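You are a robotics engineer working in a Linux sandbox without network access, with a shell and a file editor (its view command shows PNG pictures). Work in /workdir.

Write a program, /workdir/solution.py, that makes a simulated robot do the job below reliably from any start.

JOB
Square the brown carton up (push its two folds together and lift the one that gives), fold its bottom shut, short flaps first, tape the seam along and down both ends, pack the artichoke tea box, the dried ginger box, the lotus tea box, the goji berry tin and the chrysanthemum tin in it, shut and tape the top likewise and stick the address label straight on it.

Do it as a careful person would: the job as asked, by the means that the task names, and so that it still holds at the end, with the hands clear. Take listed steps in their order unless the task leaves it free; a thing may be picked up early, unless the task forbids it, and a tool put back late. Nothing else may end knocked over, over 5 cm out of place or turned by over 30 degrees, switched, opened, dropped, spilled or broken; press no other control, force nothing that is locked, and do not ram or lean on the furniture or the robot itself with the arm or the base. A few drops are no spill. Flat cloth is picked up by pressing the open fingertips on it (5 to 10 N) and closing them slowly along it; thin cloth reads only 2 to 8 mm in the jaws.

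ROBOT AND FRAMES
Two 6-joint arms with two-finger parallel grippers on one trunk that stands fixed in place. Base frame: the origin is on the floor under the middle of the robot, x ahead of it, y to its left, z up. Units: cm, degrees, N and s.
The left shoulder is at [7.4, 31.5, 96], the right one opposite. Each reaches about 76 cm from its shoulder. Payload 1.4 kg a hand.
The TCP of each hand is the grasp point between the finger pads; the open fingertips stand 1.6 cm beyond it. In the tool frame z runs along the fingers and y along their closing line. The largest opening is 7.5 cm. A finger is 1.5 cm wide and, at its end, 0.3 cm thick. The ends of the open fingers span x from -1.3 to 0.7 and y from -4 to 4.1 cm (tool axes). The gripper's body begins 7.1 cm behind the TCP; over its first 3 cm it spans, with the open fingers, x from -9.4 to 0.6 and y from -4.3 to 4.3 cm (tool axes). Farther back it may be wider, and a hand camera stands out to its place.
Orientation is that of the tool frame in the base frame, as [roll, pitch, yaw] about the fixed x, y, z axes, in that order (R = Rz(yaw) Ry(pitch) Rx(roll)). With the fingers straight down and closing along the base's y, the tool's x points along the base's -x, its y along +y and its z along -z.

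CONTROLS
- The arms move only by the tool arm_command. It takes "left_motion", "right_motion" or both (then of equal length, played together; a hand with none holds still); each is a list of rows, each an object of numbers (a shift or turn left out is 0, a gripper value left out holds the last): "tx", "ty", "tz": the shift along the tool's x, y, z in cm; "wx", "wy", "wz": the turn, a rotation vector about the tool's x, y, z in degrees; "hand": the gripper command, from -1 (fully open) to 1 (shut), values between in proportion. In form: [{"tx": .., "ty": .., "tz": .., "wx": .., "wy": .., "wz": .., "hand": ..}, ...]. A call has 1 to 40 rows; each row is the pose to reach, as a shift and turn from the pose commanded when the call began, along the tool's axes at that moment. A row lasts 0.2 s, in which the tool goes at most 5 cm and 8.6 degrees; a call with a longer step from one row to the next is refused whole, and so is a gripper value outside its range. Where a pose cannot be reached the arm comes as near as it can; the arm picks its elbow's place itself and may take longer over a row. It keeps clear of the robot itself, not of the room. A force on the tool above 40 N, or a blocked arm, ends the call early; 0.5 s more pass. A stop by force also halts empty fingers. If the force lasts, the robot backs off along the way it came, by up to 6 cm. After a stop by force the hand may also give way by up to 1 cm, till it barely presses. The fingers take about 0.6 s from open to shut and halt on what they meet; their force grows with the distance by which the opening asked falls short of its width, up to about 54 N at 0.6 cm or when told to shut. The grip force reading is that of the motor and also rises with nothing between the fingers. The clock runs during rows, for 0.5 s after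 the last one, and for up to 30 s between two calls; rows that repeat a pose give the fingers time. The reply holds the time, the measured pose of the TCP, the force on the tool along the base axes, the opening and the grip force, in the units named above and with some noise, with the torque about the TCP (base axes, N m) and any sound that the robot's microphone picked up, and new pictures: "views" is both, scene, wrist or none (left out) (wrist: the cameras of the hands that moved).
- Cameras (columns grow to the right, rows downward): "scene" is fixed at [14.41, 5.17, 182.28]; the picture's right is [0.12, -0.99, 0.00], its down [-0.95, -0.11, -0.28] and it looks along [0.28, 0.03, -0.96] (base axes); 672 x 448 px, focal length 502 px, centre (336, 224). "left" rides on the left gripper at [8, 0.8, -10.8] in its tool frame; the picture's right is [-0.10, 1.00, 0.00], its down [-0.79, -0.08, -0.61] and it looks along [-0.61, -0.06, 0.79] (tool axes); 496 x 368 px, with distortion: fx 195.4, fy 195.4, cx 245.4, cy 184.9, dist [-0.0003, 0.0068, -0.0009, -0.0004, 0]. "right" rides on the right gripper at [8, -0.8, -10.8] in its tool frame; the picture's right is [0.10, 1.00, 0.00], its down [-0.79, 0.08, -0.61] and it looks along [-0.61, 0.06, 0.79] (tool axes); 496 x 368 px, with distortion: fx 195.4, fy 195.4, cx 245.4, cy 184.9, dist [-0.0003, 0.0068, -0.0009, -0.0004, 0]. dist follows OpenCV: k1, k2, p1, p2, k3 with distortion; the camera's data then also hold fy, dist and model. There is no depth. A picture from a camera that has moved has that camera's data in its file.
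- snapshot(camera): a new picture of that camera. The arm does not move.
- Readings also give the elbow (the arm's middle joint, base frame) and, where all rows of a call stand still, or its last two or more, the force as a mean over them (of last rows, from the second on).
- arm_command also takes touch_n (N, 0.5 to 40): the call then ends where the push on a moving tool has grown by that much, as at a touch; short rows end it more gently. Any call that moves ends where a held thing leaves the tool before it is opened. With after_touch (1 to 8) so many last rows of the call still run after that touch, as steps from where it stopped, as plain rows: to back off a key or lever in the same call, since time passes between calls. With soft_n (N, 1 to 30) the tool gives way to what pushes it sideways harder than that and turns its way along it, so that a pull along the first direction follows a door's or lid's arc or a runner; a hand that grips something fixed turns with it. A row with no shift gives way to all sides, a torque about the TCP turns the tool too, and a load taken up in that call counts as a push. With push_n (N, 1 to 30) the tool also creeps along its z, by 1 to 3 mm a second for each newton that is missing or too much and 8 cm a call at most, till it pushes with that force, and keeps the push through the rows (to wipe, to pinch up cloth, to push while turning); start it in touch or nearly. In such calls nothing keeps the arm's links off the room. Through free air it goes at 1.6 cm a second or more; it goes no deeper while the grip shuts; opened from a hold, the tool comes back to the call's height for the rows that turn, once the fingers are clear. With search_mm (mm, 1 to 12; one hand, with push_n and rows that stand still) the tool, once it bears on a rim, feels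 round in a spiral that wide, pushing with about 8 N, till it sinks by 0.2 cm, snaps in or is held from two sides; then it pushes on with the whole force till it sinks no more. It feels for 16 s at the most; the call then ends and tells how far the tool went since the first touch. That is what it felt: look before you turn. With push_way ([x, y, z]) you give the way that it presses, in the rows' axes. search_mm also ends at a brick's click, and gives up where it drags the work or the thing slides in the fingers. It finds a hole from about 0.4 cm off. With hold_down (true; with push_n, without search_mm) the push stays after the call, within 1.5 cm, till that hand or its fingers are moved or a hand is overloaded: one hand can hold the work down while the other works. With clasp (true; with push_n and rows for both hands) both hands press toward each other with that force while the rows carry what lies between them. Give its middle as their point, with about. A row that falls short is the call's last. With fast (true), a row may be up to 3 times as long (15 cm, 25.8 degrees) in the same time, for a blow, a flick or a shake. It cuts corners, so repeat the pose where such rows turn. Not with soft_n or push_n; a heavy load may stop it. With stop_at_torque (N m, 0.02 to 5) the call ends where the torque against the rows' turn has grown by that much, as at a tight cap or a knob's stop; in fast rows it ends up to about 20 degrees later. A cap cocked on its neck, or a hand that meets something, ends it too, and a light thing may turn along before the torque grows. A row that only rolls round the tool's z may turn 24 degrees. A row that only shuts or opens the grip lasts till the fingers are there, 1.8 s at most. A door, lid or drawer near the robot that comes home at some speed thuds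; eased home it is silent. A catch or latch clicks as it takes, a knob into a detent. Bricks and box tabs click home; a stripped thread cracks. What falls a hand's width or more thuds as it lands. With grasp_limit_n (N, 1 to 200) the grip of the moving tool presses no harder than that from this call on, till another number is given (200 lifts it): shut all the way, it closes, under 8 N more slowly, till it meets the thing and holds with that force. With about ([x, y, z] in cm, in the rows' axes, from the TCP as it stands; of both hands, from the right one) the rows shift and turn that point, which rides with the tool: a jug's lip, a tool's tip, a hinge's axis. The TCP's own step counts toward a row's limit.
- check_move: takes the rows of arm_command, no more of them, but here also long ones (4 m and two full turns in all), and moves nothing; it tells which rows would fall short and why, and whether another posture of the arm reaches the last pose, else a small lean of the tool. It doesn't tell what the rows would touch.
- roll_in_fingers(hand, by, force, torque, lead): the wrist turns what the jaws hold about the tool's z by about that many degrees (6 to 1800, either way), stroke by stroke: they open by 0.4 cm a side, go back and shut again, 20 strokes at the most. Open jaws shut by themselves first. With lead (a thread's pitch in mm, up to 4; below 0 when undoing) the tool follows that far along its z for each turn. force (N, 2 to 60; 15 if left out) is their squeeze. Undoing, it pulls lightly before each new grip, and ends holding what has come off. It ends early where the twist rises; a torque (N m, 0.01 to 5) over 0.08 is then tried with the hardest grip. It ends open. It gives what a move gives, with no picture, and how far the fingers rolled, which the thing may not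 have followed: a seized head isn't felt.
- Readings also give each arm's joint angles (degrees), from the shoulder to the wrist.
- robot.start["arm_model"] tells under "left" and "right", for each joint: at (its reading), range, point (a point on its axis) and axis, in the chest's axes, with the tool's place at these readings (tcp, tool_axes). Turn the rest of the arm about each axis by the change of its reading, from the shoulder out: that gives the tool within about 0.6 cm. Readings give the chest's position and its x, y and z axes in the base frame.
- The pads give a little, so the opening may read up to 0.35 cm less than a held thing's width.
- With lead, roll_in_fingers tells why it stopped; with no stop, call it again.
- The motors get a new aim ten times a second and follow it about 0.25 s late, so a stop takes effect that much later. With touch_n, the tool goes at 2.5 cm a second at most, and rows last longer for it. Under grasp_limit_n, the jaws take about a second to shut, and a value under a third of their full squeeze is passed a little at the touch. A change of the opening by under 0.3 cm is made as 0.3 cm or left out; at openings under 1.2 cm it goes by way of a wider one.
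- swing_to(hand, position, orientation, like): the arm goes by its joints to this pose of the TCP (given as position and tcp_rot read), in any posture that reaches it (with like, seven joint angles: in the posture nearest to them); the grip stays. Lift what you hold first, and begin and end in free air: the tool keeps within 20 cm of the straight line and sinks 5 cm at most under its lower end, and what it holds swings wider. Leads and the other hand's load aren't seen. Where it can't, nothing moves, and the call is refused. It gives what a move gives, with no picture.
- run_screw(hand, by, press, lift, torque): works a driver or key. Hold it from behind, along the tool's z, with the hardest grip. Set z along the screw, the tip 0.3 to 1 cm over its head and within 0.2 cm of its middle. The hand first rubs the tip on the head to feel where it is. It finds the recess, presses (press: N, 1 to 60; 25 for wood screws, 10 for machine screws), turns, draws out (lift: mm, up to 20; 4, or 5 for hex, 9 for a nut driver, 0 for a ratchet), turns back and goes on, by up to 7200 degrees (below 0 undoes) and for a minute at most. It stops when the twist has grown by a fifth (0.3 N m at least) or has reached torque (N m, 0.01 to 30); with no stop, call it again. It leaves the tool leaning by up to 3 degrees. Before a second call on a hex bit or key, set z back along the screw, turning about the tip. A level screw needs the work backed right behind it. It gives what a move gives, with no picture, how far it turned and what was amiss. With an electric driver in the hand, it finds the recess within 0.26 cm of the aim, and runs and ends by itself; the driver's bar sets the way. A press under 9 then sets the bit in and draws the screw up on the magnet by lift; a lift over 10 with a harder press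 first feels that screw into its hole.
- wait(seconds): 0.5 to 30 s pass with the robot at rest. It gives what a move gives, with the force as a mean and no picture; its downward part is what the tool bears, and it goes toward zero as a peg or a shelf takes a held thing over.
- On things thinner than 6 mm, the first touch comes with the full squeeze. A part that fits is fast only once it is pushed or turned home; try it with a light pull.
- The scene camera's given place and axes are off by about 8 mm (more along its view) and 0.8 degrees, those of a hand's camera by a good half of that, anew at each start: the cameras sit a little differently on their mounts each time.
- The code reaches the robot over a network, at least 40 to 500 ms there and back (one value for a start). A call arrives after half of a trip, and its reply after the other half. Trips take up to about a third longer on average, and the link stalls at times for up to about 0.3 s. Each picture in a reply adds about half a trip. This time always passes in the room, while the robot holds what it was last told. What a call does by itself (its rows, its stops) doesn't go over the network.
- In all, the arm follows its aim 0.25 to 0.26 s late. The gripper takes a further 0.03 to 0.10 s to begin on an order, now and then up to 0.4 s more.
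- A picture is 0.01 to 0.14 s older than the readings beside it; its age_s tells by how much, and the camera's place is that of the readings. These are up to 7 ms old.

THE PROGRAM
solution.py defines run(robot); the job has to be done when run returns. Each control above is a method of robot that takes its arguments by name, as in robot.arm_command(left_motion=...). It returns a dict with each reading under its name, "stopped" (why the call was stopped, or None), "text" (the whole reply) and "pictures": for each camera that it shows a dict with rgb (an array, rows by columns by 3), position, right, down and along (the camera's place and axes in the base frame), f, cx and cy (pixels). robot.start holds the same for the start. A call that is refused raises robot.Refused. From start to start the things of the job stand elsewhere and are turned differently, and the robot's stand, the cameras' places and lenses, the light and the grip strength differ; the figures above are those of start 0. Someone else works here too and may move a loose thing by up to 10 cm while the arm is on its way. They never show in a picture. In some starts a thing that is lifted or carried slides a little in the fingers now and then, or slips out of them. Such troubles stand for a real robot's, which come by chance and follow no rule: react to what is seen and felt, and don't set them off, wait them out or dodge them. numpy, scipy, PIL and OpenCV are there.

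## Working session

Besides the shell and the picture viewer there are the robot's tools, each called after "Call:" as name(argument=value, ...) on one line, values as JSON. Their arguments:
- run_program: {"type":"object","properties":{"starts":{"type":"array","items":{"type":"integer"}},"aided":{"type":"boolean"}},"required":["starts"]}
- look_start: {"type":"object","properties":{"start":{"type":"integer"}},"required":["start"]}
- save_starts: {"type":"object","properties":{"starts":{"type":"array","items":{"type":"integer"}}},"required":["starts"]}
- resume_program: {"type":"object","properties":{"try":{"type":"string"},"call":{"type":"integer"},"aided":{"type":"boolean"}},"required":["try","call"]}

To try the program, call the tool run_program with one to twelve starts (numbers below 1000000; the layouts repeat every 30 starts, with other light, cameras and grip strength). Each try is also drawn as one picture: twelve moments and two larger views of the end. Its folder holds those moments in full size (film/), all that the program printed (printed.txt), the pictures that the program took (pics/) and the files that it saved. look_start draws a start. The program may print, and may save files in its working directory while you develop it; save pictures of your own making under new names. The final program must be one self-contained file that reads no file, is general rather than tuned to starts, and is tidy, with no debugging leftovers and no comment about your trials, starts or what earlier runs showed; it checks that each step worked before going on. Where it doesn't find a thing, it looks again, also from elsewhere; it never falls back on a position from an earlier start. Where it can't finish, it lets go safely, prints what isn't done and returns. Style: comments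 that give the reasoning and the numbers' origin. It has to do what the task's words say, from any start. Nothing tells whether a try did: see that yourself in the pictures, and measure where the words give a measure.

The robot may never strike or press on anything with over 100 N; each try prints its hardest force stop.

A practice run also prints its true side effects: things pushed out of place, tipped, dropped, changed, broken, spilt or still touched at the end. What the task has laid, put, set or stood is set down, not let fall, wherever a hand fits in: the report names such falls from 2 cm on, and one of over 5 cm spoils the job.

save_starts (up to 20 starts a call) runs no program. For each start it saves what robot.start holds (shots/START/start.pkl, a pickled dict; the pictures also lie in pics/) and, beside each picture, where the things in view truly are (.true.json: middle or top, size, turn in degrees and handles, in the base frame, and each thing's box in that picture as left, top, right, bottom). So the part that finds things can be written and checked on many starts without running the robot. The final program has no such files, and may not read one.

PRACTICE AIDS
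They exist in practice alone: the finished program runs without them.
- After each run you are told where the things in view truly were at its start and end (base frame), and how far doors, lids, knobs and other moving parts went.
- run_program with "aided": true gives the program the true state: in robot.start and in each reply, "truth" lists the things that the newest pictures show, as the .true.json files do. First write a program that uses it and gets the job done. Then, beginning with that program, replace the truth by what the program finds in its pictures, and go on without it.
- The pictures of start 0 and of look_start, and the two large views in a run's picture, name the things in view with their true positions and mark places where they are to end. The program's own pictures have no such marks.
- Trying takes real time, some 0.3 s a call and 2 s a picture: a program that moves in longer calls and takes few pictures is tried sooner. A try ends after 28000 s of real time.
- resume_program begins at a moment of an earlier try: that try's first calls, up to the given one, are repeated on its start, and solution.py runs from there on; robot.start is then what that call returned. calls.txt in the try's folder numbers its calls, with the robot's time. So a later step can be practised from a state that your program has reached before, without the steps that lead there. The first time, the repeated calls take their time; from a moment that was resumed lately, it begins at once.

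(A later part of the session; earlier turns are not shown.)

```bash
cd /workdir; sed -n 1,290p src/g_job.py
```

```text
# ---------------------------------------------------------------- the job

def mirrored(x, y, z, yaw, pitch):
    return dict(left=Pose([x, y, z], tool(-yaw, pitch)), right=Pose([x, -y, z], tool(yaw, pitch)))


REST, OVERVIEW = mirrored(27, 36, 102, 35, 25), mirrored(30, 24, 107, 15, 22)
LOOKOUTS = [REST, mirrored(27, 47, 99, 35, 15), mirrored(38, 26, 103, 10, 28)]
SHUT = dict(left=0, right=0)
ATTEMPTS = 5
MISHAPS = (Trouble, ValueError, IndexError)  # the last two come of a picture in which there is nothing to fit


class Job:
    """Each step starts from what was last seen, so that it can be taken up again after a mishap."""

    def __init__(self, robot):
        self.world = World()
        self.arms = Arms(robot, self.world.obstacles)
        self.eyes = Eyes(robot, self.arms, self.world)
        self.homes = {}  # where each thing was picked up
        self.packed, self.label_grip, self.site = [], None, None
        self.maybe = []  # the other states that the carton may be in if a step goes wrong
        self.flaps_held = self.taped = False
        self.bad_strips = 0

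    @property
    def carton(self):
        return self.world.carton

    def steps(self):
        return [('finding the things', self.survey),
                ('squaring the carton', self.square),
                ('standing it bottom up', self.stand_bottom_up),
                ('folding the bottom shut', self.fold_shut),
                ('taping the bottom', self.tape),
                ('laying it on its side', self.lay_down),
                ('standing it upright', self.stand_upright),
                *[('packing', self.pack_next)] * len(GOODS),
                ('folding the top shut', self.fold_shut),
                ('taping the top', self.tape),
                ('sticking the label on', self.stick_label),
                ('smoothing the label', self.smooth_label)]

    def attempt(self, step):
        for tries in range(ATTEMPTS):
            try:
                if tries:
                    self.let_go(keep=['address label'])  # it would cling to the fingers
                    self.take_stock()
                step()
                self.maybe = []
                return
            except MISHAPS:
                import sys, traceback; trouble = sys.exc_info()[1]; isinstance(trouble, Trouble) or note(traceback.format_exc()[-900:])  #D
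                note('TROUBLE', trouble); film(self, always=True)  #D
                if tries == ATTEMPTS - 1:
                    raise

    # ------------------------------------------------------------ looking

    def survey(self):
        """The big things show best from high up, and the small ones from farther back.
        A wrong fit may match fairly, so a fair match counts only once no lookout has given a good one."""
        before, missing, matches = self.eyes.save(), BIG, (0.6, 0.48)
        for least, poses in itertools.product(matches, (OVERVIEW, *LOOKOUTS)):
            self.arms.travel(SHUT, **poses)
            if self.eyes.find_big(least):
                missing = LOOSE
                break
            note('missing', missing)  #D
        for least, poses in itertools.product(matches, LOOKOUTS * (missing is LOOSE)):
            self.arms.travel(SHUT, **poses)
            missing = self.eyes.find_small(missing, least)
            note('missing', missing)  #D
            if not missing:
                for name in ('carton', *LOOSE): show_look(self, name)  #D
                return
        self.eyes.restore(before)
        raise Trouble('cannot find the ' + ', '.join(missing))

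    def take_stock(self):
        if self.carton:
            for poses in LOOKOUTS:
                self.arms.travel(SHUT, **poses)
                found = self.eyes.look_at_carton(others=self.maybe, scan=() if self.carton.lying or self.taped else OUT, within=18)
                show_look(self, 'carton')  #D
                if found:
                    return
            raise Trouble('cannot find the carton')

    def see(self, **doubts):
        found = self.eyes.look_at_carton(**doubts)
        show_look(self, 'carton')  #D
        if not found:
            raise Trouble('the carton is not as expected')

    def approach(self, opening=None, scan=(), **goals):
        """Go to poses near the carton and look at it from there."""
        place = self.carton.place
        self.arms.travel(opening, **goals)
        self.see(scan=scan)
        far, round_ = place.gap(self.carton.place)
        if far > 3 or round_ > 12:
            raise Trouble('the carton has moved')

    def reach_for(self, name, side, opening, choose_way):
        """Bring the open fingers round a thing, again if it has been moved meanwhile.
        The way there, in the thing's axes, starts where the hand looks at it and ends in the grip. Gives the grip."""
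        arms = self.arms
        for _ in range(5):
            *lead, grip = choose_way()
            try:
                arms.travel({side: opening}, **{side: self.world.places[name] @ lead[0]})
            except Trouble:  # perhaps it is not there at all
                self.seek(name)
                raise
            if self.shift_of(name, side, grip) < 2:
                place = self.world.places[name]
                arms.try_move(**{side: [place @ pose for pose in (*lead[1:], grip)]}, speed=7, rest=1)
                show(self, 'round', name)  #D
                # Between the fingers it may hardly show; then the grip will tell.
                if arms.tip(side)[2] < (place @ grip @ TIP)[2] + 1.5 and not self.shift_of(name, side, grip) > 1.5:
                    return grip
                arms.try_move(**{side: [place @ pose for pose in lead[::-1]]}, speed=10)
            self.seek(name)
        raise Trouble('the %s does not stay in place' % name)

    def shift_of(self, name, side, grip):
        """How far a thing is from where it was last seen, with 6 degrees as 1 cm; NaN if it does not show."""
        before = self.world.places[name]
        found = self.eyes.look_at(name, 'scene', side)
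        show_look(self, name)  #D
        far, round_ = (before @ grip).gap(self.world.places[name] @ grip)
        return max(far, round_ / 6) if found else math.nan

    def seek(self, name):
        """A good may also have fallen into the carton."""
        for poses in LOOKOUTS + [dict(left=self.carton.rim @ packing(slot, OVER_FLAPS)) for slot in SLOTS['box'][:2] if name in GOODS]:
            self.arms.travel(**poses)
            found = self.eyes.look_at(name, *CAMERAS, within=100)
            show_look(self, name)  #D
            if found and self.in_carton(name):
                raise Trouble('the %s has fallen into the carton' % name)
            if found:
                return
        raise Trouble('cannot find the ' + name)

    def viewpoint(self, side, point, normal):
        """A comfortable pose from which a hand's camera looks squarely at a point, past its fingers."""
        arms, mount = self.arms, self.eyes.mount[side]
        poses, merits = [], []
        for _ in range(500):
            way = unit(normal + 0.5 * Z + arms.dice.normal(0, 0.4, 3))
            eye = point + arms.dice.uniform(17, 28) * way
            R = tool(heading(point - eye) + arms.dice.uniform(-45, 45), arms.dice.uniform(0, 55), arms.dice.uniform(-15, 15))
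            pose = Pose(eye - R @ mount.p, R)
            across, down, ahead = (pose @ mount).inv() @ point
            if abs(across) < 0.9 * ahead and -0.65 * ahead < down < 0.5 * abs(across) - 0.2 * ahead:
                poses.append(pose)
                merits.append(2.5 * way @ normal - pose.gap(arms.goal[side])[0] / 150)
        eases = arms.ease(side, poses, self.world.obstacles(), hand_balls(arms.width(side)))
        return poses[int(np.argmax(np.minimum(eases, 2.5) + merits))]

    # ------------------------------------------------------------ holding and letting go

    def hold(self, name, side, grip, balls):
        place, home = self.world.places[name], self.homes.get(name)
        if not home or home.gap(place)[0] > 3 and name not in self.world.fallen:  # where someone else has put it, it belongs
            self.homes[name] = place
        self.world.places[name], self.world.holder[name] = grip.inv(), side
        self.eyes.doubt(name, SLIDE, anew=True)
        self.arms.held[side] = np.c_[grip.inv() @ balls[:, :3], balls[:, 3]]

    def release(self, name, place):
        side = self.world.holder.pop(name)
        self.world.places[name] = place
        self.eyes.doubt(name, on_table(1, 8 * (name not in TINS)), anew=True)
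        self.arms.load[side], self.arms.held[side] = None, np.zeros((0, 4))

    def still_holds(self, name):
        if self.arms.width(self.world.holder[name]) < GRIPPED[name] - 1:
            self.release(name, self.homes[name])
            self.world.fallen.add(name)
        return name in self.world.holder

    def check_held(self, name):
        if not self.still_holds(name):
            raise Trouble('the %s has slipped out' % name)

    def put_back(self, name):
        arms, side = self.arms, self.world.holder[name]
        home = self.homes[name] @ self.world.places[name].inv()
        arms.travel(**{side: home + 8 * Z})
        arms.try_move(**{side: [home + 2.5 * Z, home]}, speed=7)
        self.release(name, self.homes[name])
        arms.try_move(**{side: home}, speed=4)
        arms.grip(side, min(GRIPPED[name] + 2.6, 7.5), grasp_limit_n=200)
        arms.try_move(**{side: home + 9 * Z}, speed=12)
        self.eyes.look_at(name, 'scene', side)
        show_look(self, name)  #D

    def draw_back(self, side):
        """Out of touch: along the fingers and up, as far as there is room for that."""
        arms, pose = self.arms, self.arms.pose(side)
        if min(block.gap(arms.balls(side, pose)[0, 4:]) for block in self.world.obstacles()) < 2:
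            backs = (0,) if side in self.world.holder.values() else (3.5, 0)
            ways = [[pose @ Pose(-back * Z) + rise * Z for rise in (0.5, up)] for up in (6, 3) for back in backs]
            eases = arms.ease(side, [way[-1] for way in ways], self.world.room(), arms.hand(side))
            arms.try_move(**{side: ways[int(np.argmax(np.minimum(eases, 0.5)))]}, speed=8)

    def let_go(self, keep=()):
        """Draw both hands back from whatever they touch, and put back what they hold."""
        arms, holder = self.arms, self.world.holder
        self.flaps_held = False
        if self.carton and not self.taped:  # folded flaps spring back by two fifths, and the long ones hold the short ones down
            pinned = self.flap('near') > 36
            for wall in OUT:
                rest = SPRUNG if wall in ('near', 'far') else 90 if pinned else 66
                self.carton.set_flaps(min(self.flap(wall), rest), wall)
        held = [name for name in sorted(set(holder) - set(keep)) if self.still_holds(name)]
        for side in SIDES:
            if side not in holder.values() and 0.1 < arms.width(side) < 1:
                arms.try_move(**{side: arms.pose(side)}, opening={side: 2}, rest=2)
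            self.draw_back(side)
        for name in held:
            self.put_back(name)
        arms.travel(SHUT, **REST)

    def give_up(self):
        for _ in range(3):
            with contextlib.suppress(*MISHAPS):
                return self.let_go()

    # ------------------------------------------------------------ where to work

    def ease(self, hands, shapes=(), hold=(), without=()):
        """How comfortable each of some plans is, in cm: the least gap between the room and the hands'
        poses, the carton's shapes or (on the table) the points in hold. hands: (side, balls, poses of each plan)."""
        blocks = self.world.room(without)
        eases = [self.arms.ease(side, [p for plan in plans for p in plan], blocks, balls).reshape(len(plans), -1).min(1)
                 for side, balls, plans in hands]
        if len(shapes):
            eases += [block.gap(np.array(shapes)) for block in blocks]
        if len(hold):
            eases.append(self.world.from_edge(np.array(hold)).min(1))
        return np.min(eases, axis=0)

    def best_place(self, ease, guess, spread=(3, 3, 5), pull=0.03):
        """A random search, ever finer, for a place that is comfortable (3 cm is plenty) and near the guess."""
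        guess = best = vec(*guess.p[:2], yaw_of(guess))
        for scale, count in ((2, 100), (1, 40), (0.6, 30), (0.35, 30), (0.2, 20)):
            tries = np.vstack([best, best + self.arms.dice.normal(0, scale, (count, 3)) * spread])
            eases = np.minimum(ease([spot(*t) for t in tries]), 3)
            pick = np.argmax(eases - pull * np.linalg.norm((tries - guess) * [1, 1, 0.4], axis=1))
            best = tries[pick]
        note('place', f1(best), 'ease %.1f' % eases[pick])  #D
        return spot(*best), eases[pick]

    def ease_at(self, places, hands, shape, hold=(), without=()):
        """The same for work whose poses, shape and footing are given in the axes of its place."""
        return self.ease([(side, balls, [[place @ p for p in poses] for place in places]) for side, balls, poses in hands],
                         [np.c_[place @ shape[:, :3], shape[:, 3]] for place in places],
                         [place @ np.array(hold) for place in places] if len(hold) else (), without)

    # ------------------------------------------------------------ squaring

    def ease_to_square(self, floors):
        return np.max([self.ease_to_push(floors, pitch) for pitch in (12, 26)], axis=0)

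    def ease_to_push(self, floors, pitch):
        right = [at_right_fold(RIGHT_FOLD - Y * (shear == FLAT), shear, pitch=pitch) for shear in (FLAT, 20, 45, 90)]
        hands = [('left', hand_balls(0), [at_left_fold(LEFT_FOLD + Y)]), ('right', hand_balls(SPACER), right)]
        shape = Carton(Pose(-WIDE / 2 * Y)).points()
        return self.ease_at(floors, hands, shape, [LEFT_FOLD - 2 * X, RIGHT_FOLD - 2 * X])

    def ease_to_overbend(self, floors):
        edge = Pose((HIGH / 2 + FLAP) * X)
        hands = [('left', hand_balls(0), [at_left_fold(LEFT_FOLD + Y)]),
                 ('right', hand_balls(SPACER), [at_right_fold(RIGHT_FOLD, shear) for shear in (90, 135)]),
                 ('right', hand_balls(5), [edge @ lifting(0, 0, along, 30, HIGH + FLAP) for along in (4.3, 10.5)])]
        shape = np.vstack([Carton(Pose(-WIDE / 2 * cos(shear) * Y), shear=shear).points() for shear in (90, 135)])
        return self.ease_at(floors, hands, shape, [LEFT_FOLD - 4 * X, -LEFT_FOLD - 4 * X])

    def square(self):
        for force in (17, 22, 27):
            if self.carton.shear < 8:
                self.drag_into_place()
```

```bash
cd /workdir; cat src/c_move.py
```

```text
# ---------------------------------------------------------------- moving the arms

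STIFFNESS = vec(80, 80, 80, 10, 10, 10)  # N m per radian, from how far the tool gives under a known force
ROW_S, CALL_ROWS = 0.2, 40
CLEAR, APART = 3, 7  # gaps kept on the way: to things, and between the arms (the robot itself halts at 5)


class Trouble(Exception):
    """A step has not worked."""


def other(side):
    return 'right' if side == 'left' else 'left'


class Arms:
    """Moves the arms to poses in the base frame. The joints are soft, so the pose sent (the
    aim) lies beyond the pose wanted (the goal) by what the push and the load will bend them."""

    def __init__(self, robot, obstacles):
        self.robot, self.obstacles, self.reply = robot, obstacles, robot.start
        self.chain = {s: Chain(robot.start, s) for s in SIDES}
        self.fault = {s: np.zeros(6) for s in SIDES}  # what the joints' readings are off by; the cameras find it
        self.read = {s: self.reading(s) for s in SIDES}
        self.goal, self.aim = dict(self.read), dict(self.read)
        self.adrift = set()  # arms whose aim the robot has changed on its own
        self.load = dict.fromkeys(SIDES)  # a weight as an upward force, and its point in the tool frame
        self.held = dict.fromkeys(SIDES, np.zeros((0, 4)))  # balls in the tool frame
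        self.rips = 0  # how often the microphone has heard tape come off the roll
        self.dice = np.random.default_rng(0)

    def call(self, control, **args):
        try:
            self.reply = getattr(self.robot, control)(**args)
        except self.robot.Refused as refusal:
            raise Trouble('the robot has refused a move: %s' % refusal)
        self.read = {s: self.reading(s) for s in SIDES}
        self.rips += len(re.findall(r'\brip\b', self.reply['text']))
        trace(self, control, self.reply)  #D
        return self.reply

    def reading(self, side):
        angles = self.reply[side + '_tcp_rot']
        return Pose(self.reply[side + '_position'], Rotation.from_euler('xyz', angles, degrees=True).as_matrix())

    def pose(self, side):
        """Where the tool truly is."""
        chain, q = self.chain[side], np.array(self.reply[side + '_joint angles'])[JOINTS]
        read, true = chain.poses([q, q + self.fault[side]])
        return true @ read.inv() @ self.read[side]

    def tip(self, side):
        return self.pose(side) @ TIP

    def width(self, side):
        return self.reply[side + '_width']

    def hand(self, side):
        return np.vstack([hand_balls(self.width(side)), self.held[side]])

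    def balls(self, side, pose):
        return self.chain[side].body(self.chain[side].solve([pose]), self.hand(side))

    def aims(self, side, goals):
        chain, aims = self.chain[side], []
        for goal, q in zip(goals, chain.solve(goals)):
            now, bend = chain.pose(q), -self.fault[side]
            for force, at in filter(None, (goal.push, self.load[side])):
                points, axes = chain.links(q)
                bend = bend + np.degrees(np.cross(axes, (now @ at - points) / 100) @ force / STIFFNESS)
            aims.append(chain.pose(q + bend) @ now.inv() @ goal)
        return aims

    def move(self, **args):
        if not self.try_move(**args):
            raise Trouble('an arm was held up')

    def try_move(self, speed=20, spin=40, opening=None, late=False, rest=0, one_call=False, **args):
        """Straight lines through the poses given as left= and right= (cm/s and degrees/s, for all or for each; faster if it has to be
        one call), then so many rows of rest. The fingers take their opening at once, or late. Tells whether the arms went all the way."""
        goals = {s: args.pop(s) for s in SIDES if s in args}
        goals = {s: [g] if isinstance(g, Pose) else g for s, g in goals.items()}
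        ways = {s: [self.aim[s], *self.aims(s, g)] for s, g in goals.items()}
        for haste in np.arange(1, 1.5, 0.04):
            rows = {s: r + r[-1:] * rest for s, r in rows_along(ways, haste * np.array(speed), spin).items()}
            count = max(map(len, rows.values()))
            if count <= CALL_ROWS or not one_call:
                break
        for first in range(0, count, CALL_ROWS):
            part = {s: r[first:first + CALL_ROWS] for s, r in rows.items()}
            reply = self.call('arm_command', **{s + '_motion': [self.row(s, pose, None if late and k < count - 3 else opening)
                                                                for k, pose in enumerate(part[s], first)] for s in part}, **args)
            self.goal.update({s: goals[s][-1] for s in part})
            self.aim.update({s: part[s][-1] for s in part})
            if reply['stopped'] or 'out of reach' in reply['text']:
                for s in SIDES if reply['stopped'] else part:
                    self.lose_aim(s, part.get(s), reply)
                return False
        return True

    def lose_aim(self, side, rows, reply):
        """After a stop the robot keeps both tools where they are; after a row out of reach, it aims about at that row."""
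        short = re.search(r'out of reach[^\n]*?row (\d+)', reply['text'])
        self.goal[side] = self.pose(side)
        if short and not reply['stopped']:
            self.aim[side] = rows[min(max(int(short[1]) - 2, 0), len(rows) - 1)]
        else:
            self.aim[side], = self.aims(side, [self.goal[side]])
        self.adrift.add(side)

    def row(self, side, pose, opening):
        step = self.aim[side].inv() @ pose
        row = dict(zip(('tx', 'ty', 'tz', 'wx', 'wy', 'wz'), map(float, np.r_[step.p, turn_of(step.R)].round(4))))
        if opening and side in opening:
            row['hand'] = float(np.clip(1 - 2 * opening[side] / 7.5, -1, 1))
        return row

    def grip(self, side, opening, **args):
        """Under a force limit the fingers creep, so this waits till they are there or stand still."""
        for _ in range(5):
            before = self.width(side)
            self.try_move(**{side: self.goal[side]}, opening={side: opening}, rest=2, **args)
            if min(abs(self.width(side) - before) - 0.1, abs(self.width(side) - opening) - 0.5) < 0:
                break
        return self.width(side)

    def wait(self, seconds):
        self.call('wait', seconds=seconds)

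    def regain_aim(self, side):
        """Rows count from the robot's aim; swing_to sets that outright. Only in free air."""
        aim, = self.aims(side, [self.goal[side]])
        with contextlib.suppress(Trouble):
            if not self.call('swing_to', hand=side, position=aim.p.tolist(), like=self.reply[side + '_joint angles'],
                             orientation=Rotation.from_matrix(aim.R).as_euler('xyz', degrees=True).tolist())['stopped']:
                self.aim[side] = aim
                self.adrift.discard(side)
                return
        self.goal[side] = self.pose(side)
        self.aim[side], = self.aims(side, [self.goal[side]])

    def travel(self, opening=None, **goals):
        """Through free air to these poses, round whatever is in the way; both arms at once where they can.
        The fingers move only at the end, lest they shut on something in passing."""
        for _ in range(3):
            for side in sorted(self.adrift & set(goals)):
                self.regain_aim(side)
            blocks = self.obstacles()
            if len(goals) == 2 and self.together(goals, blocks, opening) or self.in_turn(goals, blocks, opening):
                astray = {s for s in goals if self.pose(s).gap(goals[s])[0] > 2.5}  # they come to rest within 1.5 cm of a true aim
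                note('ASTRAY', astray) if astray else DEV.update(rest=max(DEV.get('rest', 0), *[self.pose(s).gap(goals[s])[0] for s in goals]))  #D
                if not astray:
                    return
                self.adrift |= astray
            else:  # off what it has met, or in from the end of its reach
                met = self.reply['stopped']
                if met and 'left the tool' in met:
                    raise Trouble('a thing has slipped out of the fingers')
                for side in sorted(self.adrift & set(goals)):
                    pose = self.pose(side)
                    self.try_move(**{side: pose + (2 * Z if met else 4 * unit(self.chain[side].points[1] - pose.p))}, speed=8)
        raise Trouble('an arm cannot get where it has to go')

    def in_turn(self, goals, blocks, opening):
        order = sorted(goals, key=lambda s: -gap_between(self.balls(s, goals[s]), self.balls(other(s), self.goal[other(s)]))[0])
        return all(self.follow({s: self.route(s, goals[s], blocks, self.balls(other(s), self.goal[other(s)]))}, opening) for s in order)

    def together(self, goals, blocks, opening):
        routes = {s: self.route(s, goals[s], blocks, None) for s in SIDES}
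        count = max(rows[-1] for _, rows, _ in routes.values())
        left, right = (self.chain[s].body(resample(*routes[s][:2], count), self.hand(s)) for s in SIDES)
        gaps = gap_between(left, right)
        return gaps.min() > min(APART, gaps[0], gaps[-1]) - 0.5 and self.follow(routes, opening)

    def follow(self, routes, opening):
        count = max(rows[-1] for _, rows, _ in routes.values())
        ways = {s: self.chain[s].poses(resample(Q, rows, count))[1:-1] + [goal] for s, (Q, rows, goal) in routes.items()}
        return self.try_move(**ways, speed=24, spin=42, opening=opening, late=True)

    def route(self, side, goal, blocks, other_arm):
        """The way on which the joints turn evenly if that is free, else the best of many ways
        over two points in between. Gives postures, the rows it takes to get to each, and the goal."""
        chain, start = self.chain[side], self.goal[side]
        ends = chain.solve([start, goal])
        best = np.linspace(*ends, 4)
        cost, = self.shortfall(side, best[None], blocks, other_arm)
        for spread in (6, 10, 14, 5, 3):
            if cost <= 0:
                break
            shifts = self.dice.normal(0, spread / 2, (40, 2, 3)) + [0, 0, 0.7 * spread]
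            if spread > 5:
                bases = [start.toward(goal, share) for pair in self.dice.uniform(0, 0.35, (40, 2)) for share in (pair[0], 1 - pair[1])]
            else:
                bases, shifts = chain.poses(best[1:3]) * 40, shifts - [0, 0, 0.5 * spread]
            vias = chain.solve([base + shift for base, shift in zip(bases, shifts.reshape(-1, 3))])
            vias = np.clip(vias, chain.low + [4, 4, 10, 4, 4, 4], chain.high - 4).reshape(40, 2, 6)
            ways = np.concatenate([np.tile(ends[0], (40, 1, 1)), vias, np.tile(ends[1], (40, 1, 1))], 1)
            costs = self.shortfall(side, ways, blocks, other_arm)
            pick = np.argmin(costs + 1e-4 * np.linalg.norm(np.diff(ways, axis=1), axis=2).sum(1))
            if costs[pick] < cost:
                best, cost = ways[pick], costs[pick]
        if cost > 0: note('route', side, 'short by %.1f' % cost)  #D
        Q = np.vstack([np.linspace(a, b, 12, endpoint=False) for a, b in zip(best, best[1:])] + [ends[1:]])
        poses = chain.poses(Q)
        steps = [a.gap(b) for a, b in zip(poses, poses[1:])]
        return Q, np.cumsum([0] + [max(far / 4.2, round_ / 7.6, 1e-6) for far, round_ in steps]), goal

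    def shortfall(self, side, ways, blocks, other_arm):
        """By how much each way comes too near to anything. Near its ends it may be as near as they are."""
        shares = np.linspace(0, 1, 9, endpoint=False)[:, None]
        Q = (ways[:, :-1, None] * (1 - shares) + ways[:, 1:, None] * shares).reshape(len(ways), -1, 6)
        Q = np.concatenate([Q, ways[:, -1:]], 1)
        balls = self.chain[side].body(Q.reshape(-1, 6), self.hand(side))[:, 4:]
        gaps = [block.gap(balls) - CLEAR for block in blocks]
        if other_arm is not None:
            gaps.append(gap_between(balls, other_arm) - APART)
        gaps = np.reshape(gaps, (-1, *Q.shape[:2]))
        places = balls[:, :, :3].mean(1).reshape(*Q.shape[:2], 3)
        wanted = np.minimum(0, np.minimum(*(gaps[..., k, None] + 0.1 * np.linalg.norm(places - places[:, k, None], axis=2) for k in (0, -1))))
        return np.maximum(wanted - 0.4 - gaps, 0).max((0, 2))

    def ease(self, side, poses, blocks, hand):
        """How comfortable poses are: the gap to things in cm, or less if a joint is near its end (8 degrees count 1 cm)."""
        chain = self.chain[side]
        Q = chain.solve(poses)
        balls = chain.body(Q, hand)[:, 4:]
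        return np.min([chain.margin(Q) / 8] + [block.gap(balls) for block in blocks], axis=0)


def rows_along(ways, speed, spin):
    """The arms pass their poses together; one that has fewer waits at its last."""
    rows = {s: [] for s in ways}
    for k, (pace, rate, _) in enumerate(np.broadcast(speed, spin, range(max(map(len, ways.values())) - 1))):
        legs = {s: (way[min(k, len(way) - 1)], way[min(k + 1, len(way) - 1)]) for s, way in ways.items()}
        far, round_ = np.max([a.gap(b) for a, b in legs.values()], axis=0)
        count = max(1, math.ceil(max(far / pace, round_ / rate) / ROW_S - 1e-6))
        for s, (a, b) in legs.items():
            rows[s] += [a.toward(b, (i + 1) / count) for i in range(count)]
    return rows


def resample(Q, rows, count):
    at = np.linspace(0, rows[-1], max(2, math.ceil(count) + 1))
    return np.column_stack([np.interp(at, rows, q) for q in Q.T])
```

```bash
cd /workdir; cat src/f_poses.py | sed -n 95,208p; sed -n 400,676p src/g_job.py
```

```text
    return tips((x, y, 0.35 + up), tool(116, 70, 0, 45), (0, against * bool(force), -force))


GUN_GRIP = Pose([-18.5, 3.1, -1], frame([sin(10), 0, -cos(10)], -Y))  # the left hand in the gun's axes


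def gun_over(x, y, z, lean):
    """The gun with its roller over the seam (rim axes); it lays tape toward +y, and the handle leans that way.
    Once level it also rolls a little, which keeps the hand off the table and the wrist off its stop."""
    along = -Z * cos(lean) - Y * sin(lean)
    return Pose([x, y, z], turn(7 * (lean >= 90) * Y) @ np.column_stack([along, np.cross(-X, along), -X]))


TOP, END = CARD / 2 + ROLLER_R, LONG / 2 + CARD + ROLLER_R  # the roller's middle on the top and on an end wall
TAIL = -5.5  # how far the tape goes down each end, as on the instruction board
# The roller's way as (x, y, z, lean, push along y, push down, speed). So soft an arm cannot press round a corner, so the
# roller takes both in the air. It leans over the right corner as far as its side plate allows and lies level for the left end.
# The tape takes only within 1.2 cm of the seam's line, and the push on the left end bends the arm sideways by 0.9: hence x.
TAPE_RIGHT = [(0.3, -LONG / 2, TOP + 2.5, 12, 0, 0, 16), (0.3, -END - 2, TOP + 1.5, 8, 0, 0, 10), (0.3, -END - 2, TAIL + 1, 8, 0, 0, 12),
              (0.3, -END, TAIL + 1, 8, 0, 0, 3), (0.3, -END, TAIL + 1, 8, 5.5, 0, 4), (0.3, -END, -0.8, 8, 5.5, 0, 4),
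              (0.3, 0.6 - END, TOP + 1.2, 8, 0, 0, 5), (0.3, -10.4, TOP + 1, 10, 0, 0, 6), (0.3, -10, TOP, 10, 0, 6, 5)]
TAPE_TOP = [(0.2, -5, TOP, 12, 1, 6, 5), (0.1, 2, TOP, 22, 1, 6, 6), (0, 5, TOP, 36, 1, 6, 8), (0, 8, TOP, 52, 0.5, 6, 8)]
TAPE_LEFT = [(0.2, 9, TOP, 68, 0, 5, 8), (0.4, 10, TOP, 78, 0, 0, 8), (0.8, END + 1.2, TOP, 90, 0, 0, 8), (0.9, END + 1.2, -1.6, 94, 0, 0, 8),
             (0.9, END, -1.6, 94, -6.5, 0, 5), (0.9, END, TAIL + 0.4, 92, -6.5, 1.5, 4), (0.9, END, TAIL + 0.2, 92, -6.5, 1.5, 0.5),
             (0.9, END + 2, TAIL + 0.7, 90, 0, 0, 8), (0, END + 3, 7, 45, 0, 0, 16)]
SIDESTEPS = (0, 0.7, -0.7)  # if the tape has not taken, the next strip runs a little to one side, then to the other


def aloft(hand):
    """Held level, the gun bends the wrist by 8 degrees, and at the end of a call the robot may take
    that for a blocked arm. So in free air the hand dips (rim axes), which shortens the gun's lever by a third."""
    return Pose(hand.p - [6, 0, 3], turn(35 * Y) @ hand.R)


CLASPS = dict(left=(1, 38, 25, 45), right=(-1, 40, 60, 120))


def clasping(side, force=0, off=0):
    """A fingertip against an end wall, seen from the point midway between the hands. The rest
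    of the hand stays beyond the wall's plane, so that the carton can turn past it."""
    sign, lean, swing, spin = CLASPS[side]
    back = vec(-cos(swing), 0, sin(swing))
    R = frame(-sign * Y * sin(lean) - back * cos(lean), np.cross(back, Y)) @ turn(spin * Z)
    return tips(sign * (LONG / 2 + CARD + 0.3 + off) * Y, R, -sign * force * Y)


# The clasp lies this far from the far wall and over the table: level with the carton's centre of
# gravity and 4.5 cm on this side of it, so that the lifted carton tips away by its own weight.
CLASP_BACK, CLASP_UP = 12.4, 11.6


def laying_down(start, end):
    """The point between the hands while they lift the standing carton, tip it and let it down on its far wall."""
    first = start @ Pose([WIDE / 2 + CARD - CLASP_BACK, 0, CLASP_UP])
    foot = end @ Pose(-(HIGH / 2 + FLAP) * X)
    arc = [foot @ Pose(turn(tilt * Y) @ vec(-CLASP_BACK, 0, CLASP_UP) + up * Z, turn(hands * Y))
           for tilt, hands, up in ((35, 42, 2.4), (45, 44, 0.6), (55, 44, 0), (67, 44, 0), (79, 44, 0), (90, 44, 0))]
    middle = first.toward(arc[0], 0.4)
    return [first, first + 1.5 * Z, middle + (arc[0].p[2] - 1.5 - middle.p[2]) * Z] + arc


FLOOR = 1.5 * CARD - HIGH  # of the upright carton, below its rim
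# Places in the carton as (x, y, pitch), in two rows. The hand is 20 cm long in a 22 cm opening,
# so it reaches the ends pitched, with its camera toward the middle.
SLOTS = {'box': [(3.5, 6, 35), (3.5, -6, 35), (-3.5, 6.4, 35)], 'tin': [(-3.5, -0.3, 0), (-3.5, -7.2, 37)]}
GRIP_UP = 0.8  # the TCP over the middle of a thing
PAD = 0.6  # the middle of an upright finger's pad lies this far beside the TCP
OVER_FLAPS = HIGH + FLAP + 1


def packing(slot, up=0):
    """The hand comes down in the middle. Below, it leans so that its outer finger runs along the wall
    and the wrist's motor keeps off the far flap."""
    x, y, pitch = slot
    share = np.interp(up, [5, 11], [1, 0])
    lean = share * (16 if x > 0 else -8) + np.interp(up, [11, OVER_FLAPS], [0, 14])
    return Pose([share * x, y, FLOOR + BOX[2] / 2 + GRIP_UP + 0.3 + up], turn(-lean * Y) @ tool(90 * np.sign(y), pitch))


DRAWN = 11  # how far a thing that is out of reach is drawn nearer


def hooking(pitch, spin, nearer=0, up=0):
    """The shut fingers slant across a thing's far edge, in axes at its middle that point away from
    the robot. Pulled by that edge it is also pressed down a little, so that it does not tip."""
    return tips((BOX[1] / 2 + 2 - nearer, 0, BOX[2] / 2 - 1 + up), tool(0, pitch, 0, spin))


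# The right hand's ways to pinch the label, in the label's axes, the most level first. It overhangs the feeder's peel plate by 2.4 cm.
PINCHED = 1.5
LABEL_GRIPS = [tip_at(vec(PINCHED - LABEL[0] / 2, 0, 0.2), tool(yaw, pitch, 0, 90)) for pitch in (66, 58, 50) for yaw in (0, 12, -12, 24, -24)]
LABEL_PLACE = Pose([3.1, 0, CARD / 2], turn(90 * Z))  # beside the seam and along it (rim axes), as on the instruction board


def tilted(grip, pitch):
    """The same grip with the fingers turned to another pitch about the pinch."""
    pinch = Pose((PINCHED - LABEL[0] / 2) * X)
    return pinch @ Pose(R=turn((math.degrees(math.acos(-grip.R[2, 2])) - pitch) * Y)) @ pinch.inv() @ grip


def labelling(grip, up):
    """The hand that holds the label's near end so far over its place, while the far end lies there."""
    free = LABEL[0] - PINCHED
    # Pinched askew, the label hangs a quarter as much askew. From 24 degrees the finger turns it back as it draws out.
    twist = np.interp(heading(grip.R[:, 2]), (-12, 12, 24), (-3, 3, 0))
    return LABEL_PLACE @ Pose(R=turn(-twist * Z)) @ (tilted(grip, 64) + (free - math.sqrt(free ** 2 - min(up, 4) ** 2), 0, 0.5 + up))


DABS = [(3, 0), (0, 0), (-4.3, 0), (-4.3, 2.4), (0, 2.4), (4.3, 2.4), (4.3, -2.4), (0, -2.4), (-4.3, -2.4)]  # from the middle outward


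def smoothing(along, across, up=0, force=0):
    """The shut left hand on the label."""
    return tips(LABEL_PLACE @ vec(along, across, 0.3 + up), tool(0, 30, -12), -force * Z)
        self.see(others=self.maybe)

    # ------------------------------------------------------------ turning the carton

    def ease_to_work(self, places, upright):
        """For all that is done to the standing carton."""
        carton = Carton(Pose(), lying=False, shear=90)
        carton.flaps['lower', 'near'] = 90 * upright
        rim, shut, gun = carton.rim, hand_balls(0), np.vstack([hand_balls(2.2), np.c_[GUN_GRIP.inv() @ GUN_BALLS[:, :3], GUN_BALLS[:, 3]]])
        edge = rim.inv() @ Pose(-(WIDE / 2 + CARD) * X)
        over, ahead = hanging(rim.p[2])
        stood = [edge @ lifting(90, 87, along, reach=rim.p[2]) + X for along in (4.5, 9.5)] + [edge @ lifting(over, 87, reach=rim.p[2]) + (ahead, 0, 3)]
        taping = [(gun_over(*station[:4]) @ GUN_GRIP).pushing(GUN_WEIGHT * Z) for station in (*TAPE_RIGHT[1:3], *TAPE_LEFT[2:4], TAPE_LEFT[6], TAPE_LEFT[-2])]
        hands = [('left', shut, [folding_short('left', 0, off=5), holding_short(9.5), holding_long(), rolling('left', 40), rolling('right', 0, 4)]),
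                 ('right', shut, [folding_short('right', 0, off=2), rolling('near', 0, 4), rolling('near', 60), rolling('far', 0, 4), rolling('far', 60),
                                  pressing('near'), pressing('far'), bracing('top', 3), bracing('left', 3)] + stood)]
        if upright:
            hands.append(('left', shut, [packing(slot, up) for slot in SLOTS['box'] + SLOTS['tin'] for up in (0, 5, OVER_FLAPS)]))
        else:
            hands += [(s, shut, [rim.inv() @ laying_down(Pose(), Pose())[0] @ clasping(s, off=2)]) for s in SIDES]
        swept = np.vstack([carton.points(), beads((-10.5, -11, 3), (-10.5, 11, 3), 0, 5), beads((10, -11, 10), (10, 11, 10), 0, 5)])  # as it swings
        corners = [(-8.5, -4, 0), (0, -12, 0), (8.5, -12, 0)]  # the nearest corner may stand over the table's edge
        with_gun = self.ease_at(places, [('left', gun, [rim @ p for p in taping])], swept, without=['tape gun', *(GOODS if upright else ())])
        others = self.ease_at(places, [(s, b, [rim @ p for p in poses]) for s, b, poses in hands], swept, corners)
        # At the right end the arms come near each other. The robot judges that by their aims, and wants 4.7 cm between these balls.
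        bodies = [self.arms.chain[s].body(self.arms.chain[s].solve(self.arms.aims(s, [place @ rim @ pose for place in places])), balls)
                  for s, balls, pose in (('left', shut, taping[1]), ('right', shut, bracing('right', 0, 10)))]
        return np.min([with_gun, others, gap_between(*bodies) - 4.7], axis=0)

    def stand_bottom_up(self):
        self.stand_up(False)

    def stand_upright(self):
        self.stand_up(True)

    def stand_up(self, upright):
        """Lift the lying carton by its upper flap till it hangs, and set it down on its far end."""
        if not self.carton.lying:
            return
        if abs(self.carton.shear - 90) > 12:
            self.square()
        arms = self.arms
        place = self.site = self.best_place(lambda places: self.ease_to_work(places, upright), spot(42, 1, -37), (2, 2, 4))[0]
        beyond = HIGH / 2 + (CARD / 2 if upright else FLAP)
        reach = beyond + HIGH / 2
        self.approach(dict(right=5), left=REST['left'], right=self.carton.place @ Pose(beyond * X) @ lifting(0, 0, 10.5, 30, reach) + 2 * Z)
        self.maybe = [self.carton.copy(), self.carton.copy(place=place @ Pose(-(WIDE / 2 + beyond) * X)), self.carton.copy(place=place, lying=False)]
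        start, end = self.carton.place @ Pose(beyond * X), place @ Pose(-(WIDE / 2 + CARD - 0.6) * X)
        arms.move(right=start @ lifting(0, 0, 4.3, 30, reach), speed=8)
        arms.move(right=start @ lifting(0, 15, 4.3, 30, reach), opening=dict(right=2), speed=8)
        arms.move(right=start @ lifting(0, 30, reach=reach), opening=dict(right=0), rest=3)
        show(self, 'pinch')  #D
        if not 0.1 < arms.width('right') < 0.8:
            raise Trouble('the flap is not between the fingers')
        arms.try_move(right=self.way_up(start, end, reach), speed=10, spin=(40, 40, 40, 40, 20), rest=3)
        show(self, 'hang', 'red tape gun')  #D
        arms.try_move(right=[(end @ lifting(tilt, 87, reach=reach)).pushing(-1.5 * Z) for tilt in (73, 81, 90)], speed=8)
        show(self, 'down')  #D
        arms.try_move(right=end @ lifting(90, 87, reach=reach), opening=dict(right=2.5), rest=3)
        arms.move(right=end @ lifting(90, 87, 9.5, reach=reach), speed=10)
        self.carton.place, self.carton.lying = place, False
        self.see(others=self.maybe)
        if self.carton.lying:
            raise Trouble('the carton has not stood up')

    def way_up(self, start, end, reach):
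        """While it tilts, its far edge drags on the table. Dragged sideways it would shear, so as much
        of that as the arm's reach allows is left for when it hangs. start and end are places of that edge."""
        def ease(places):
            sideways = [abs(start.toward(place, 0.5).R[:, 1] @ (place.p - start.p)) for place in places]
            return np.minimum(self.ease_at(places, [('right', hand_balls(0), [tilting[-1], hung + 3 * X])], shape), 1) - 0.15 * np.array(sideways)

        (over, ahead), shares = hanging(reach), (0.33, 0.66, 1)
        tilting = [lifting(over * share, 30 + 57 * share, reach=reach) for share in shares]
        hung, top = tilting[-1] + 2.7 * Z, math.hypot(reach, WIDE) * Z
        tilted = Pose(R=turn(over * Y)) @ start.inv() @ self.carton.place
        swung = Pose(top + (3, 0, 2.7), turn((75 - over) * Y)) @ Pose(-top) @ tilted
        shape = np.vstack([self.carton.copy(place=place).points() for place in (tilted, swung)])
        clear, _ = self.best_place(ease, end @ Pose((ahead - 3) * X))
        note('  clear', f1((start.toward(clear, .5).R.T @ (clear.p - start.p))[:2]), 'was', f1((start.toward(end, .5).R.T @ (end @ ((ahead - 3) * X) - start.p))[:2]))  #D
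        return [start.toward(clear, share) @ pose for share, pose in zip(shares, tilting)] + [clear @ (hung + 3 * X), end @ (hung + ahead * X)]

    def ease_to_lay(self, start, ends):
        edge, reach = Pose((HIGH + CARD) / 2 * X), HIGH + CARD / 2
        ways = [laying_down(start, end) for end in ends]
        hands = [(s, hand_balls(0), [[point @ clasping(s) for point in way] + [way[-1] @ clasping(s, off=2)] for way in ways]) for s in SIDES]
        lying = self.carton.copy(place=Pose())
        lying.turn_over()
        lift = [('right', hand_balls(5), [edge @ lifting(0, 0, along, 30, reach) for along in (4.3, 10.5)])]
        feet = [(-HIGH / 2 - FLAP, y, 0) for y in (-8, 8)]
        return np.minimum(self.ease(hands), self.ease_at(ends, lift, lying.points(), feet))

    def lay_down(self):
        """Clasp the ends, lift, tip it away and let it down. The hands cannot turn all the way
        with it, so for the last third it stands on its edge and turns between them."""
        if self.carton.lying:
            return
        arms, start = self.arms, self.carton.place
        end, _ = self.best_place(lambda ends: self.ease_to_lay(start, ends), spot(start.p[0] + 6, start.p[1] - 5, -18))
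        self.approach(SHUT, **{s: laying_down(start, end)[0] @ clasping(s, off=2.5) for s in SIDES})
        way, lying = laying_down(self.carton.place, end), self.carton.copy(place=end)
        lying.turn_over()
        self.maybe = [self.carton.copy(), self.carton.copy(place=end @ Pose(-15 * X)), lying.copy()]
        arms.try_move(**{s: [way[0] @ clasping(s, off=0.5), way[0] @ clasping(s, 2), way[0] @ clasping(s, 10.5)] for s in SIDES}, speed=4, rest=2)
        show(self, 'clasp')  #D
        arms.try_move(**{s: [point @ clasping(s, 10.5) for point in way[1:]] for s in SIDES}, speed=7, spin=25)
        film(self); show(self, 'laid')  #D
        arms.move(**{s: [way[-1] @ clasping(s), way[-1] @ clasping(s, off=2.5)] for s in SIDES}, speed=5)
        self.world.carton = lying
        arms.move(**{s: [way[-1] @ clasping(s, off=3) + up * Z for up in (0, 5)] for s in SIDES}, speed=10)
        self.see(others=self.maybe)
        if not self.carton.lying:
            raise Trouble('the carton has not tipped over')

    # ------------------------------------------------------------ folding

    def flap(self, wall):
        return self.carton.flaps['upper', wall]

    def fold_shut(self):
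        """Ends with the right hand holding both long flaps down."""
        self.taped = False
        if min(self.flap('left'), self.flap('right')) < 50 and max(self.flap('near'), self.flap('far')) < 18:
            self.fold_short_flaps()
        self.fold_long_flaps()

    def pinch(self, side, wall):
        """From over a flap's edge."""
        self.arms.move(**{side: [self.carton.rim_at(wall) @ rolling(wall, self.flap(wall), back) for back in (4, 0)]}, speed=7)
        if not 0.1 < self.arms.grip(side, 0) < 0.8:
            raise Trouble('the %s flap is not between the fingers' % wall)
        show(self, 'pinched')  #D

    def roll(self, side, wall, angle, force=0):
        """Turn a pinched flap in. At the end the hand takes up so much of its spring."""
        poses = [rolling(wall, a, force=-3 * Z) for a in np.linspace(self.flap(wall), angle, 5)[1:]]
        if force:
            poses[-1] = rolling(wall, angle, force=-force * flap_normal(wall, angle))
        self.arms.try_move(**{side: [self.carton.rim_at(wall) @ pose for pose in poses]}, speed=6, spin=24)
        self.carton.set_flaps(angle, wall)
        show(self, 'rolled ' + wall)  #D

    def lag(self, side):
        """How far a fingertip has stayed behind, in the carton's axes."""
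        return (self.arms.tip(side) - self.arms.goal[side] @ TIP) @ self.carton.rim.R

    def over_short(self, wall):
        self.approach(dict(left=4, right=0), left=self.carton.rim_at(wall) @ rolling(wall, self.flap(wall), 5), right=REST['right'])

    def let_short_go(self, wall, rim, angle):
        self.arms.grip('left', 2.5)
        self.arms.move(left=rim @ rolling(wall, angle, 4.5), speed=10)

    def crease(self, wall):
        self.over_short(wall)
        self.pinch('left', wall)
        self.carton.place = self.site  # the flap is a handle by which to put it back where there is most room
        rim = self.carton.rim_at(wall)
        self.arms.try_move(left=rim @ rolling(wall, self.flap(wall)), speed=5, spin=15)
        self.roll('left', wall, 40)
        self.arms.move(left=[rim @ rolling(wall, angle) for angle in (31, 22)], speed=8, spin=30)
        self.let_short_go(wall, rim, 22)
        self.carton.set_flaps(18, wall)

    def true_up(self):
        """Open at both ends, the carton keeps any shear that it gets, and at 4 degrees the short flaps
        catch on the long ones. One end is moved across, which turns the long walls about the other."""
        wall = 'left'
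        for _ in range(3):
            self.over_short(wall)
            if abs(self.carton.shear - 90) < 1.5:
                return
            was, wall = wall, min(SIDES, key=lambda wall: self.trued(wall).gap(self.site)[0])
            if wall != was:
                self.over_short(wall)
            angle, askew = self.flap(wall), (90 - self.carton.shear) * OUT[wall][1]
            self.pinch('left', wall)
            rim = self.carton.rim_at(wall) @ Pose((LONG * sin(askew) + 0.5 * np.sign(askew)) * X)  # the flap and the arm give by 0.5 cm first
            self.arms.try_move(left=rim @ rolling(wall, angle), speed=4)
            self.let_short_go(wall, rim, angle)
            self.world.carton = self.carton.copy(place=self.trued(wall), shear=90)

    def trued(self, wall):
        """Where the carton will stand once this end has been moved across."""
        askew = 90 - self.carton.shear
        return self.carton.place @ Pose(OUT[wall][1] * LONG / 2 * sin(askew) * X, turn(-askew * Z))

    def fold_short_flaps(self):
        """Crease each in the fingers: pushed, a new crease shoves the light carton away. Then push both
        at once, so that the pushes cancel, and well past flat: they spring back by two fifths."""
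        arms = self.arms
        for wall in ('right', 'left'):
            if self.flap(wall) < 11 or self.flap(wall) < 42 and norm(self.carton.place @ hinge(wall) - self.site @ hinge(wall)) > 1.5:
                self.crease(wall)
        if not self.carton.shut and self.flap('left') < 42:
            self.true_up()
        self.approach(SHUT, **{s: self.carton.rim @ folding_short(s, self.flap(s), off=3.5) for s in SIDES})
        rim, angle, force = self.carton.rim, {s: self.flap(s) for s in SIDES}, dict.fromkeys(SIDES, 4.0)
        arms.move(**{s: [rim @ folding_short(s, angle[s], off=off) for off in (1.2, -0.2)] for s in SIDES}, speed=5)
        for stage in (45, 85, 126):
            for _ in range(3):
                ways = {s: np.linspace(angle[s], max(angle[s], stage), 3)[1:] for s in SIDES}
                arms.try_move(**{s: [rim @ folding_short(s, a, force[s]) for a in ways[s]] for s in SIDES}, speed=7)
                angle = {s: ways[s][-1] for s in SIDES}
                lags = {s: self.lag(s) @ flap_normal(s, angle[s]) for s in SIDES}
                force = {s: float(np.clip(force[s] + 1.3 * lags[s], 2, 10)) for s in SIDES}  # the arms give 1 cm to 1.3 N
                show(self, 'short%d' % stage, f1(force.values()))  #D
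                if max(norm(self.lag(s)) for s in SIDES) > 2.5:
                    raise Trouble('a short flap jams')
                if max(lags.values()) < 0.7:
                    break
        arms.move(**{s: [rim @ folding_short(s, 100, force[s] / 2), rim @ folding_short(s, 70), rim @ folding_short(s, 60, off=2),
                         rim @ folding_short(s, 60, off=2) + 6 * Z] for s in SIDES}, speed=10)
        self.carton.set_flaps(66, 'left', 'right')

    def fold_long_flaps(self):
        """A long flap jams on short flaps that stand up, so the left hand holds those down
        until the near flap lies on them, and then the near flap until the far one is down too."""
        arms, force = self.arms, 6.5
        if self.flap('near') < 36:
            self.approach(dict(left=7.5, right=4), SIDES, left=self.carton.rim @ holding_short(10), right=self.carton.rim @ rolling('near', self.flap('near'), 5))
            if min(self.flap('left'), self.flap('right')) < 45:
                raise Trouble('a short flap has not folded')
            rim = self.carton.rim
            arms.try_move(left=[rim @ holding_short(4), rim @ holding_short(0, 2.5)], speed=7)
            self.pinch('right', 'near')
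            self.roll('right', 'near', 40)
            film(self)  #D
            arms.move(left=[rim @ holding_short(2), rim @ holding_short(7)], speed=12)
            self.turn_down('near', force)
        else:
            self.approach(dict(left=0, right=BOTH), left=self.carton.rim @ holding_long(12), right=self.carton.rim @ pressing('near', self.flap('near')) + 5 * Z)
            rim = self.carton.rim
        force = self.press_home('near', force)
        arms.move(left=[rim @ holding_long(5), rim @ holding_long(1.5)], opening=dict(left=0), speed=12)
        arms.try_move(left=[rim @ holding_long(), rim @ holding_long(0, force + 1)], speed=5)
        far = self.flap('far')
        arms.move(right=[rim @ pressing('near'), rim @ pressing('near') + 9 * Z,
                         rim @ (rolling('far', far, 5) if far < 36 else pressing('far', far) + 4 * Z)], opening=dict(right=4 if far < 36 else BOTH), speed=12)
        self.carton.set_flaps(90, 'left', 'right', 'near')
        self.see(scan=['near'])
        if self.flap('near') < 72:
            raise Trouble('the near flap has come up again')
        if far < 36:
            self.pinch('right', 'far')
            self.turn_down('far', force)
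        self.press_home('far', force)
        arms.try_move(left=[rim @ holding_long(), rim @ holding_long(8)], right=self.carton.rim @ pressing('far', 90, 11), speed=8)
        self.carton.set_flaps(90, *OUT)
        self.see(scan=['near', 'far'])
        if min(self.flap('near'), self.flap('far')) < 72:
            raise Trouble('the long flaps are not held down')
        self.carton.set_flaps(90, *OUT)
        self.flaps_held = True

    def turn_down(self, wall, force):
        """The hand cannot turn all the way with a pinched flap. From 60 degrees on a push no longer shoves
        the carton, so there it opens and turns back, which brings the inner finger out from under the flap."""
        self.roll('right', wall, 60, 0.8 * force)
        for angle, hand, opening in ((60, 32, 1.8), (66, 0, BOTH)):
            self.arms.try_move(right=self.carton.rim @ rolling(wall, angle, 0, -force * flap_normal(wall, angle), hand, opening), opening=dict(right=opening))
        self.carton.set_flaps(66, wall)
        film(self); show(self, 'unrolled')  #D

    def press_home(self, wall, force):
        """Gives the force that it took."""
        start = self.flap(wall)
        way = [(angle, np.interp(angle, (46, 66), (0.3, 1))) for angle in np.linspace(start, 90, 4)]
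        for _ in range(3):
            self.arms.try_move(right=[self.carton.rim @ pressing(wall, angle, share * force) for angle, share in way], speed=6)
            lag, way = self.lag('right')[2], way[-1:]
            show(self, wall + '90', '%.1f' % force)  #D
            if lag < 0.4:
                break
            force = min(force + 0.8 + 1.3 * lag, 11)
        if abs(lag) > 1.2:  # it jams, or the finger has slipped off
            raise Trouble('the %s flap does not go down' % wall)
```

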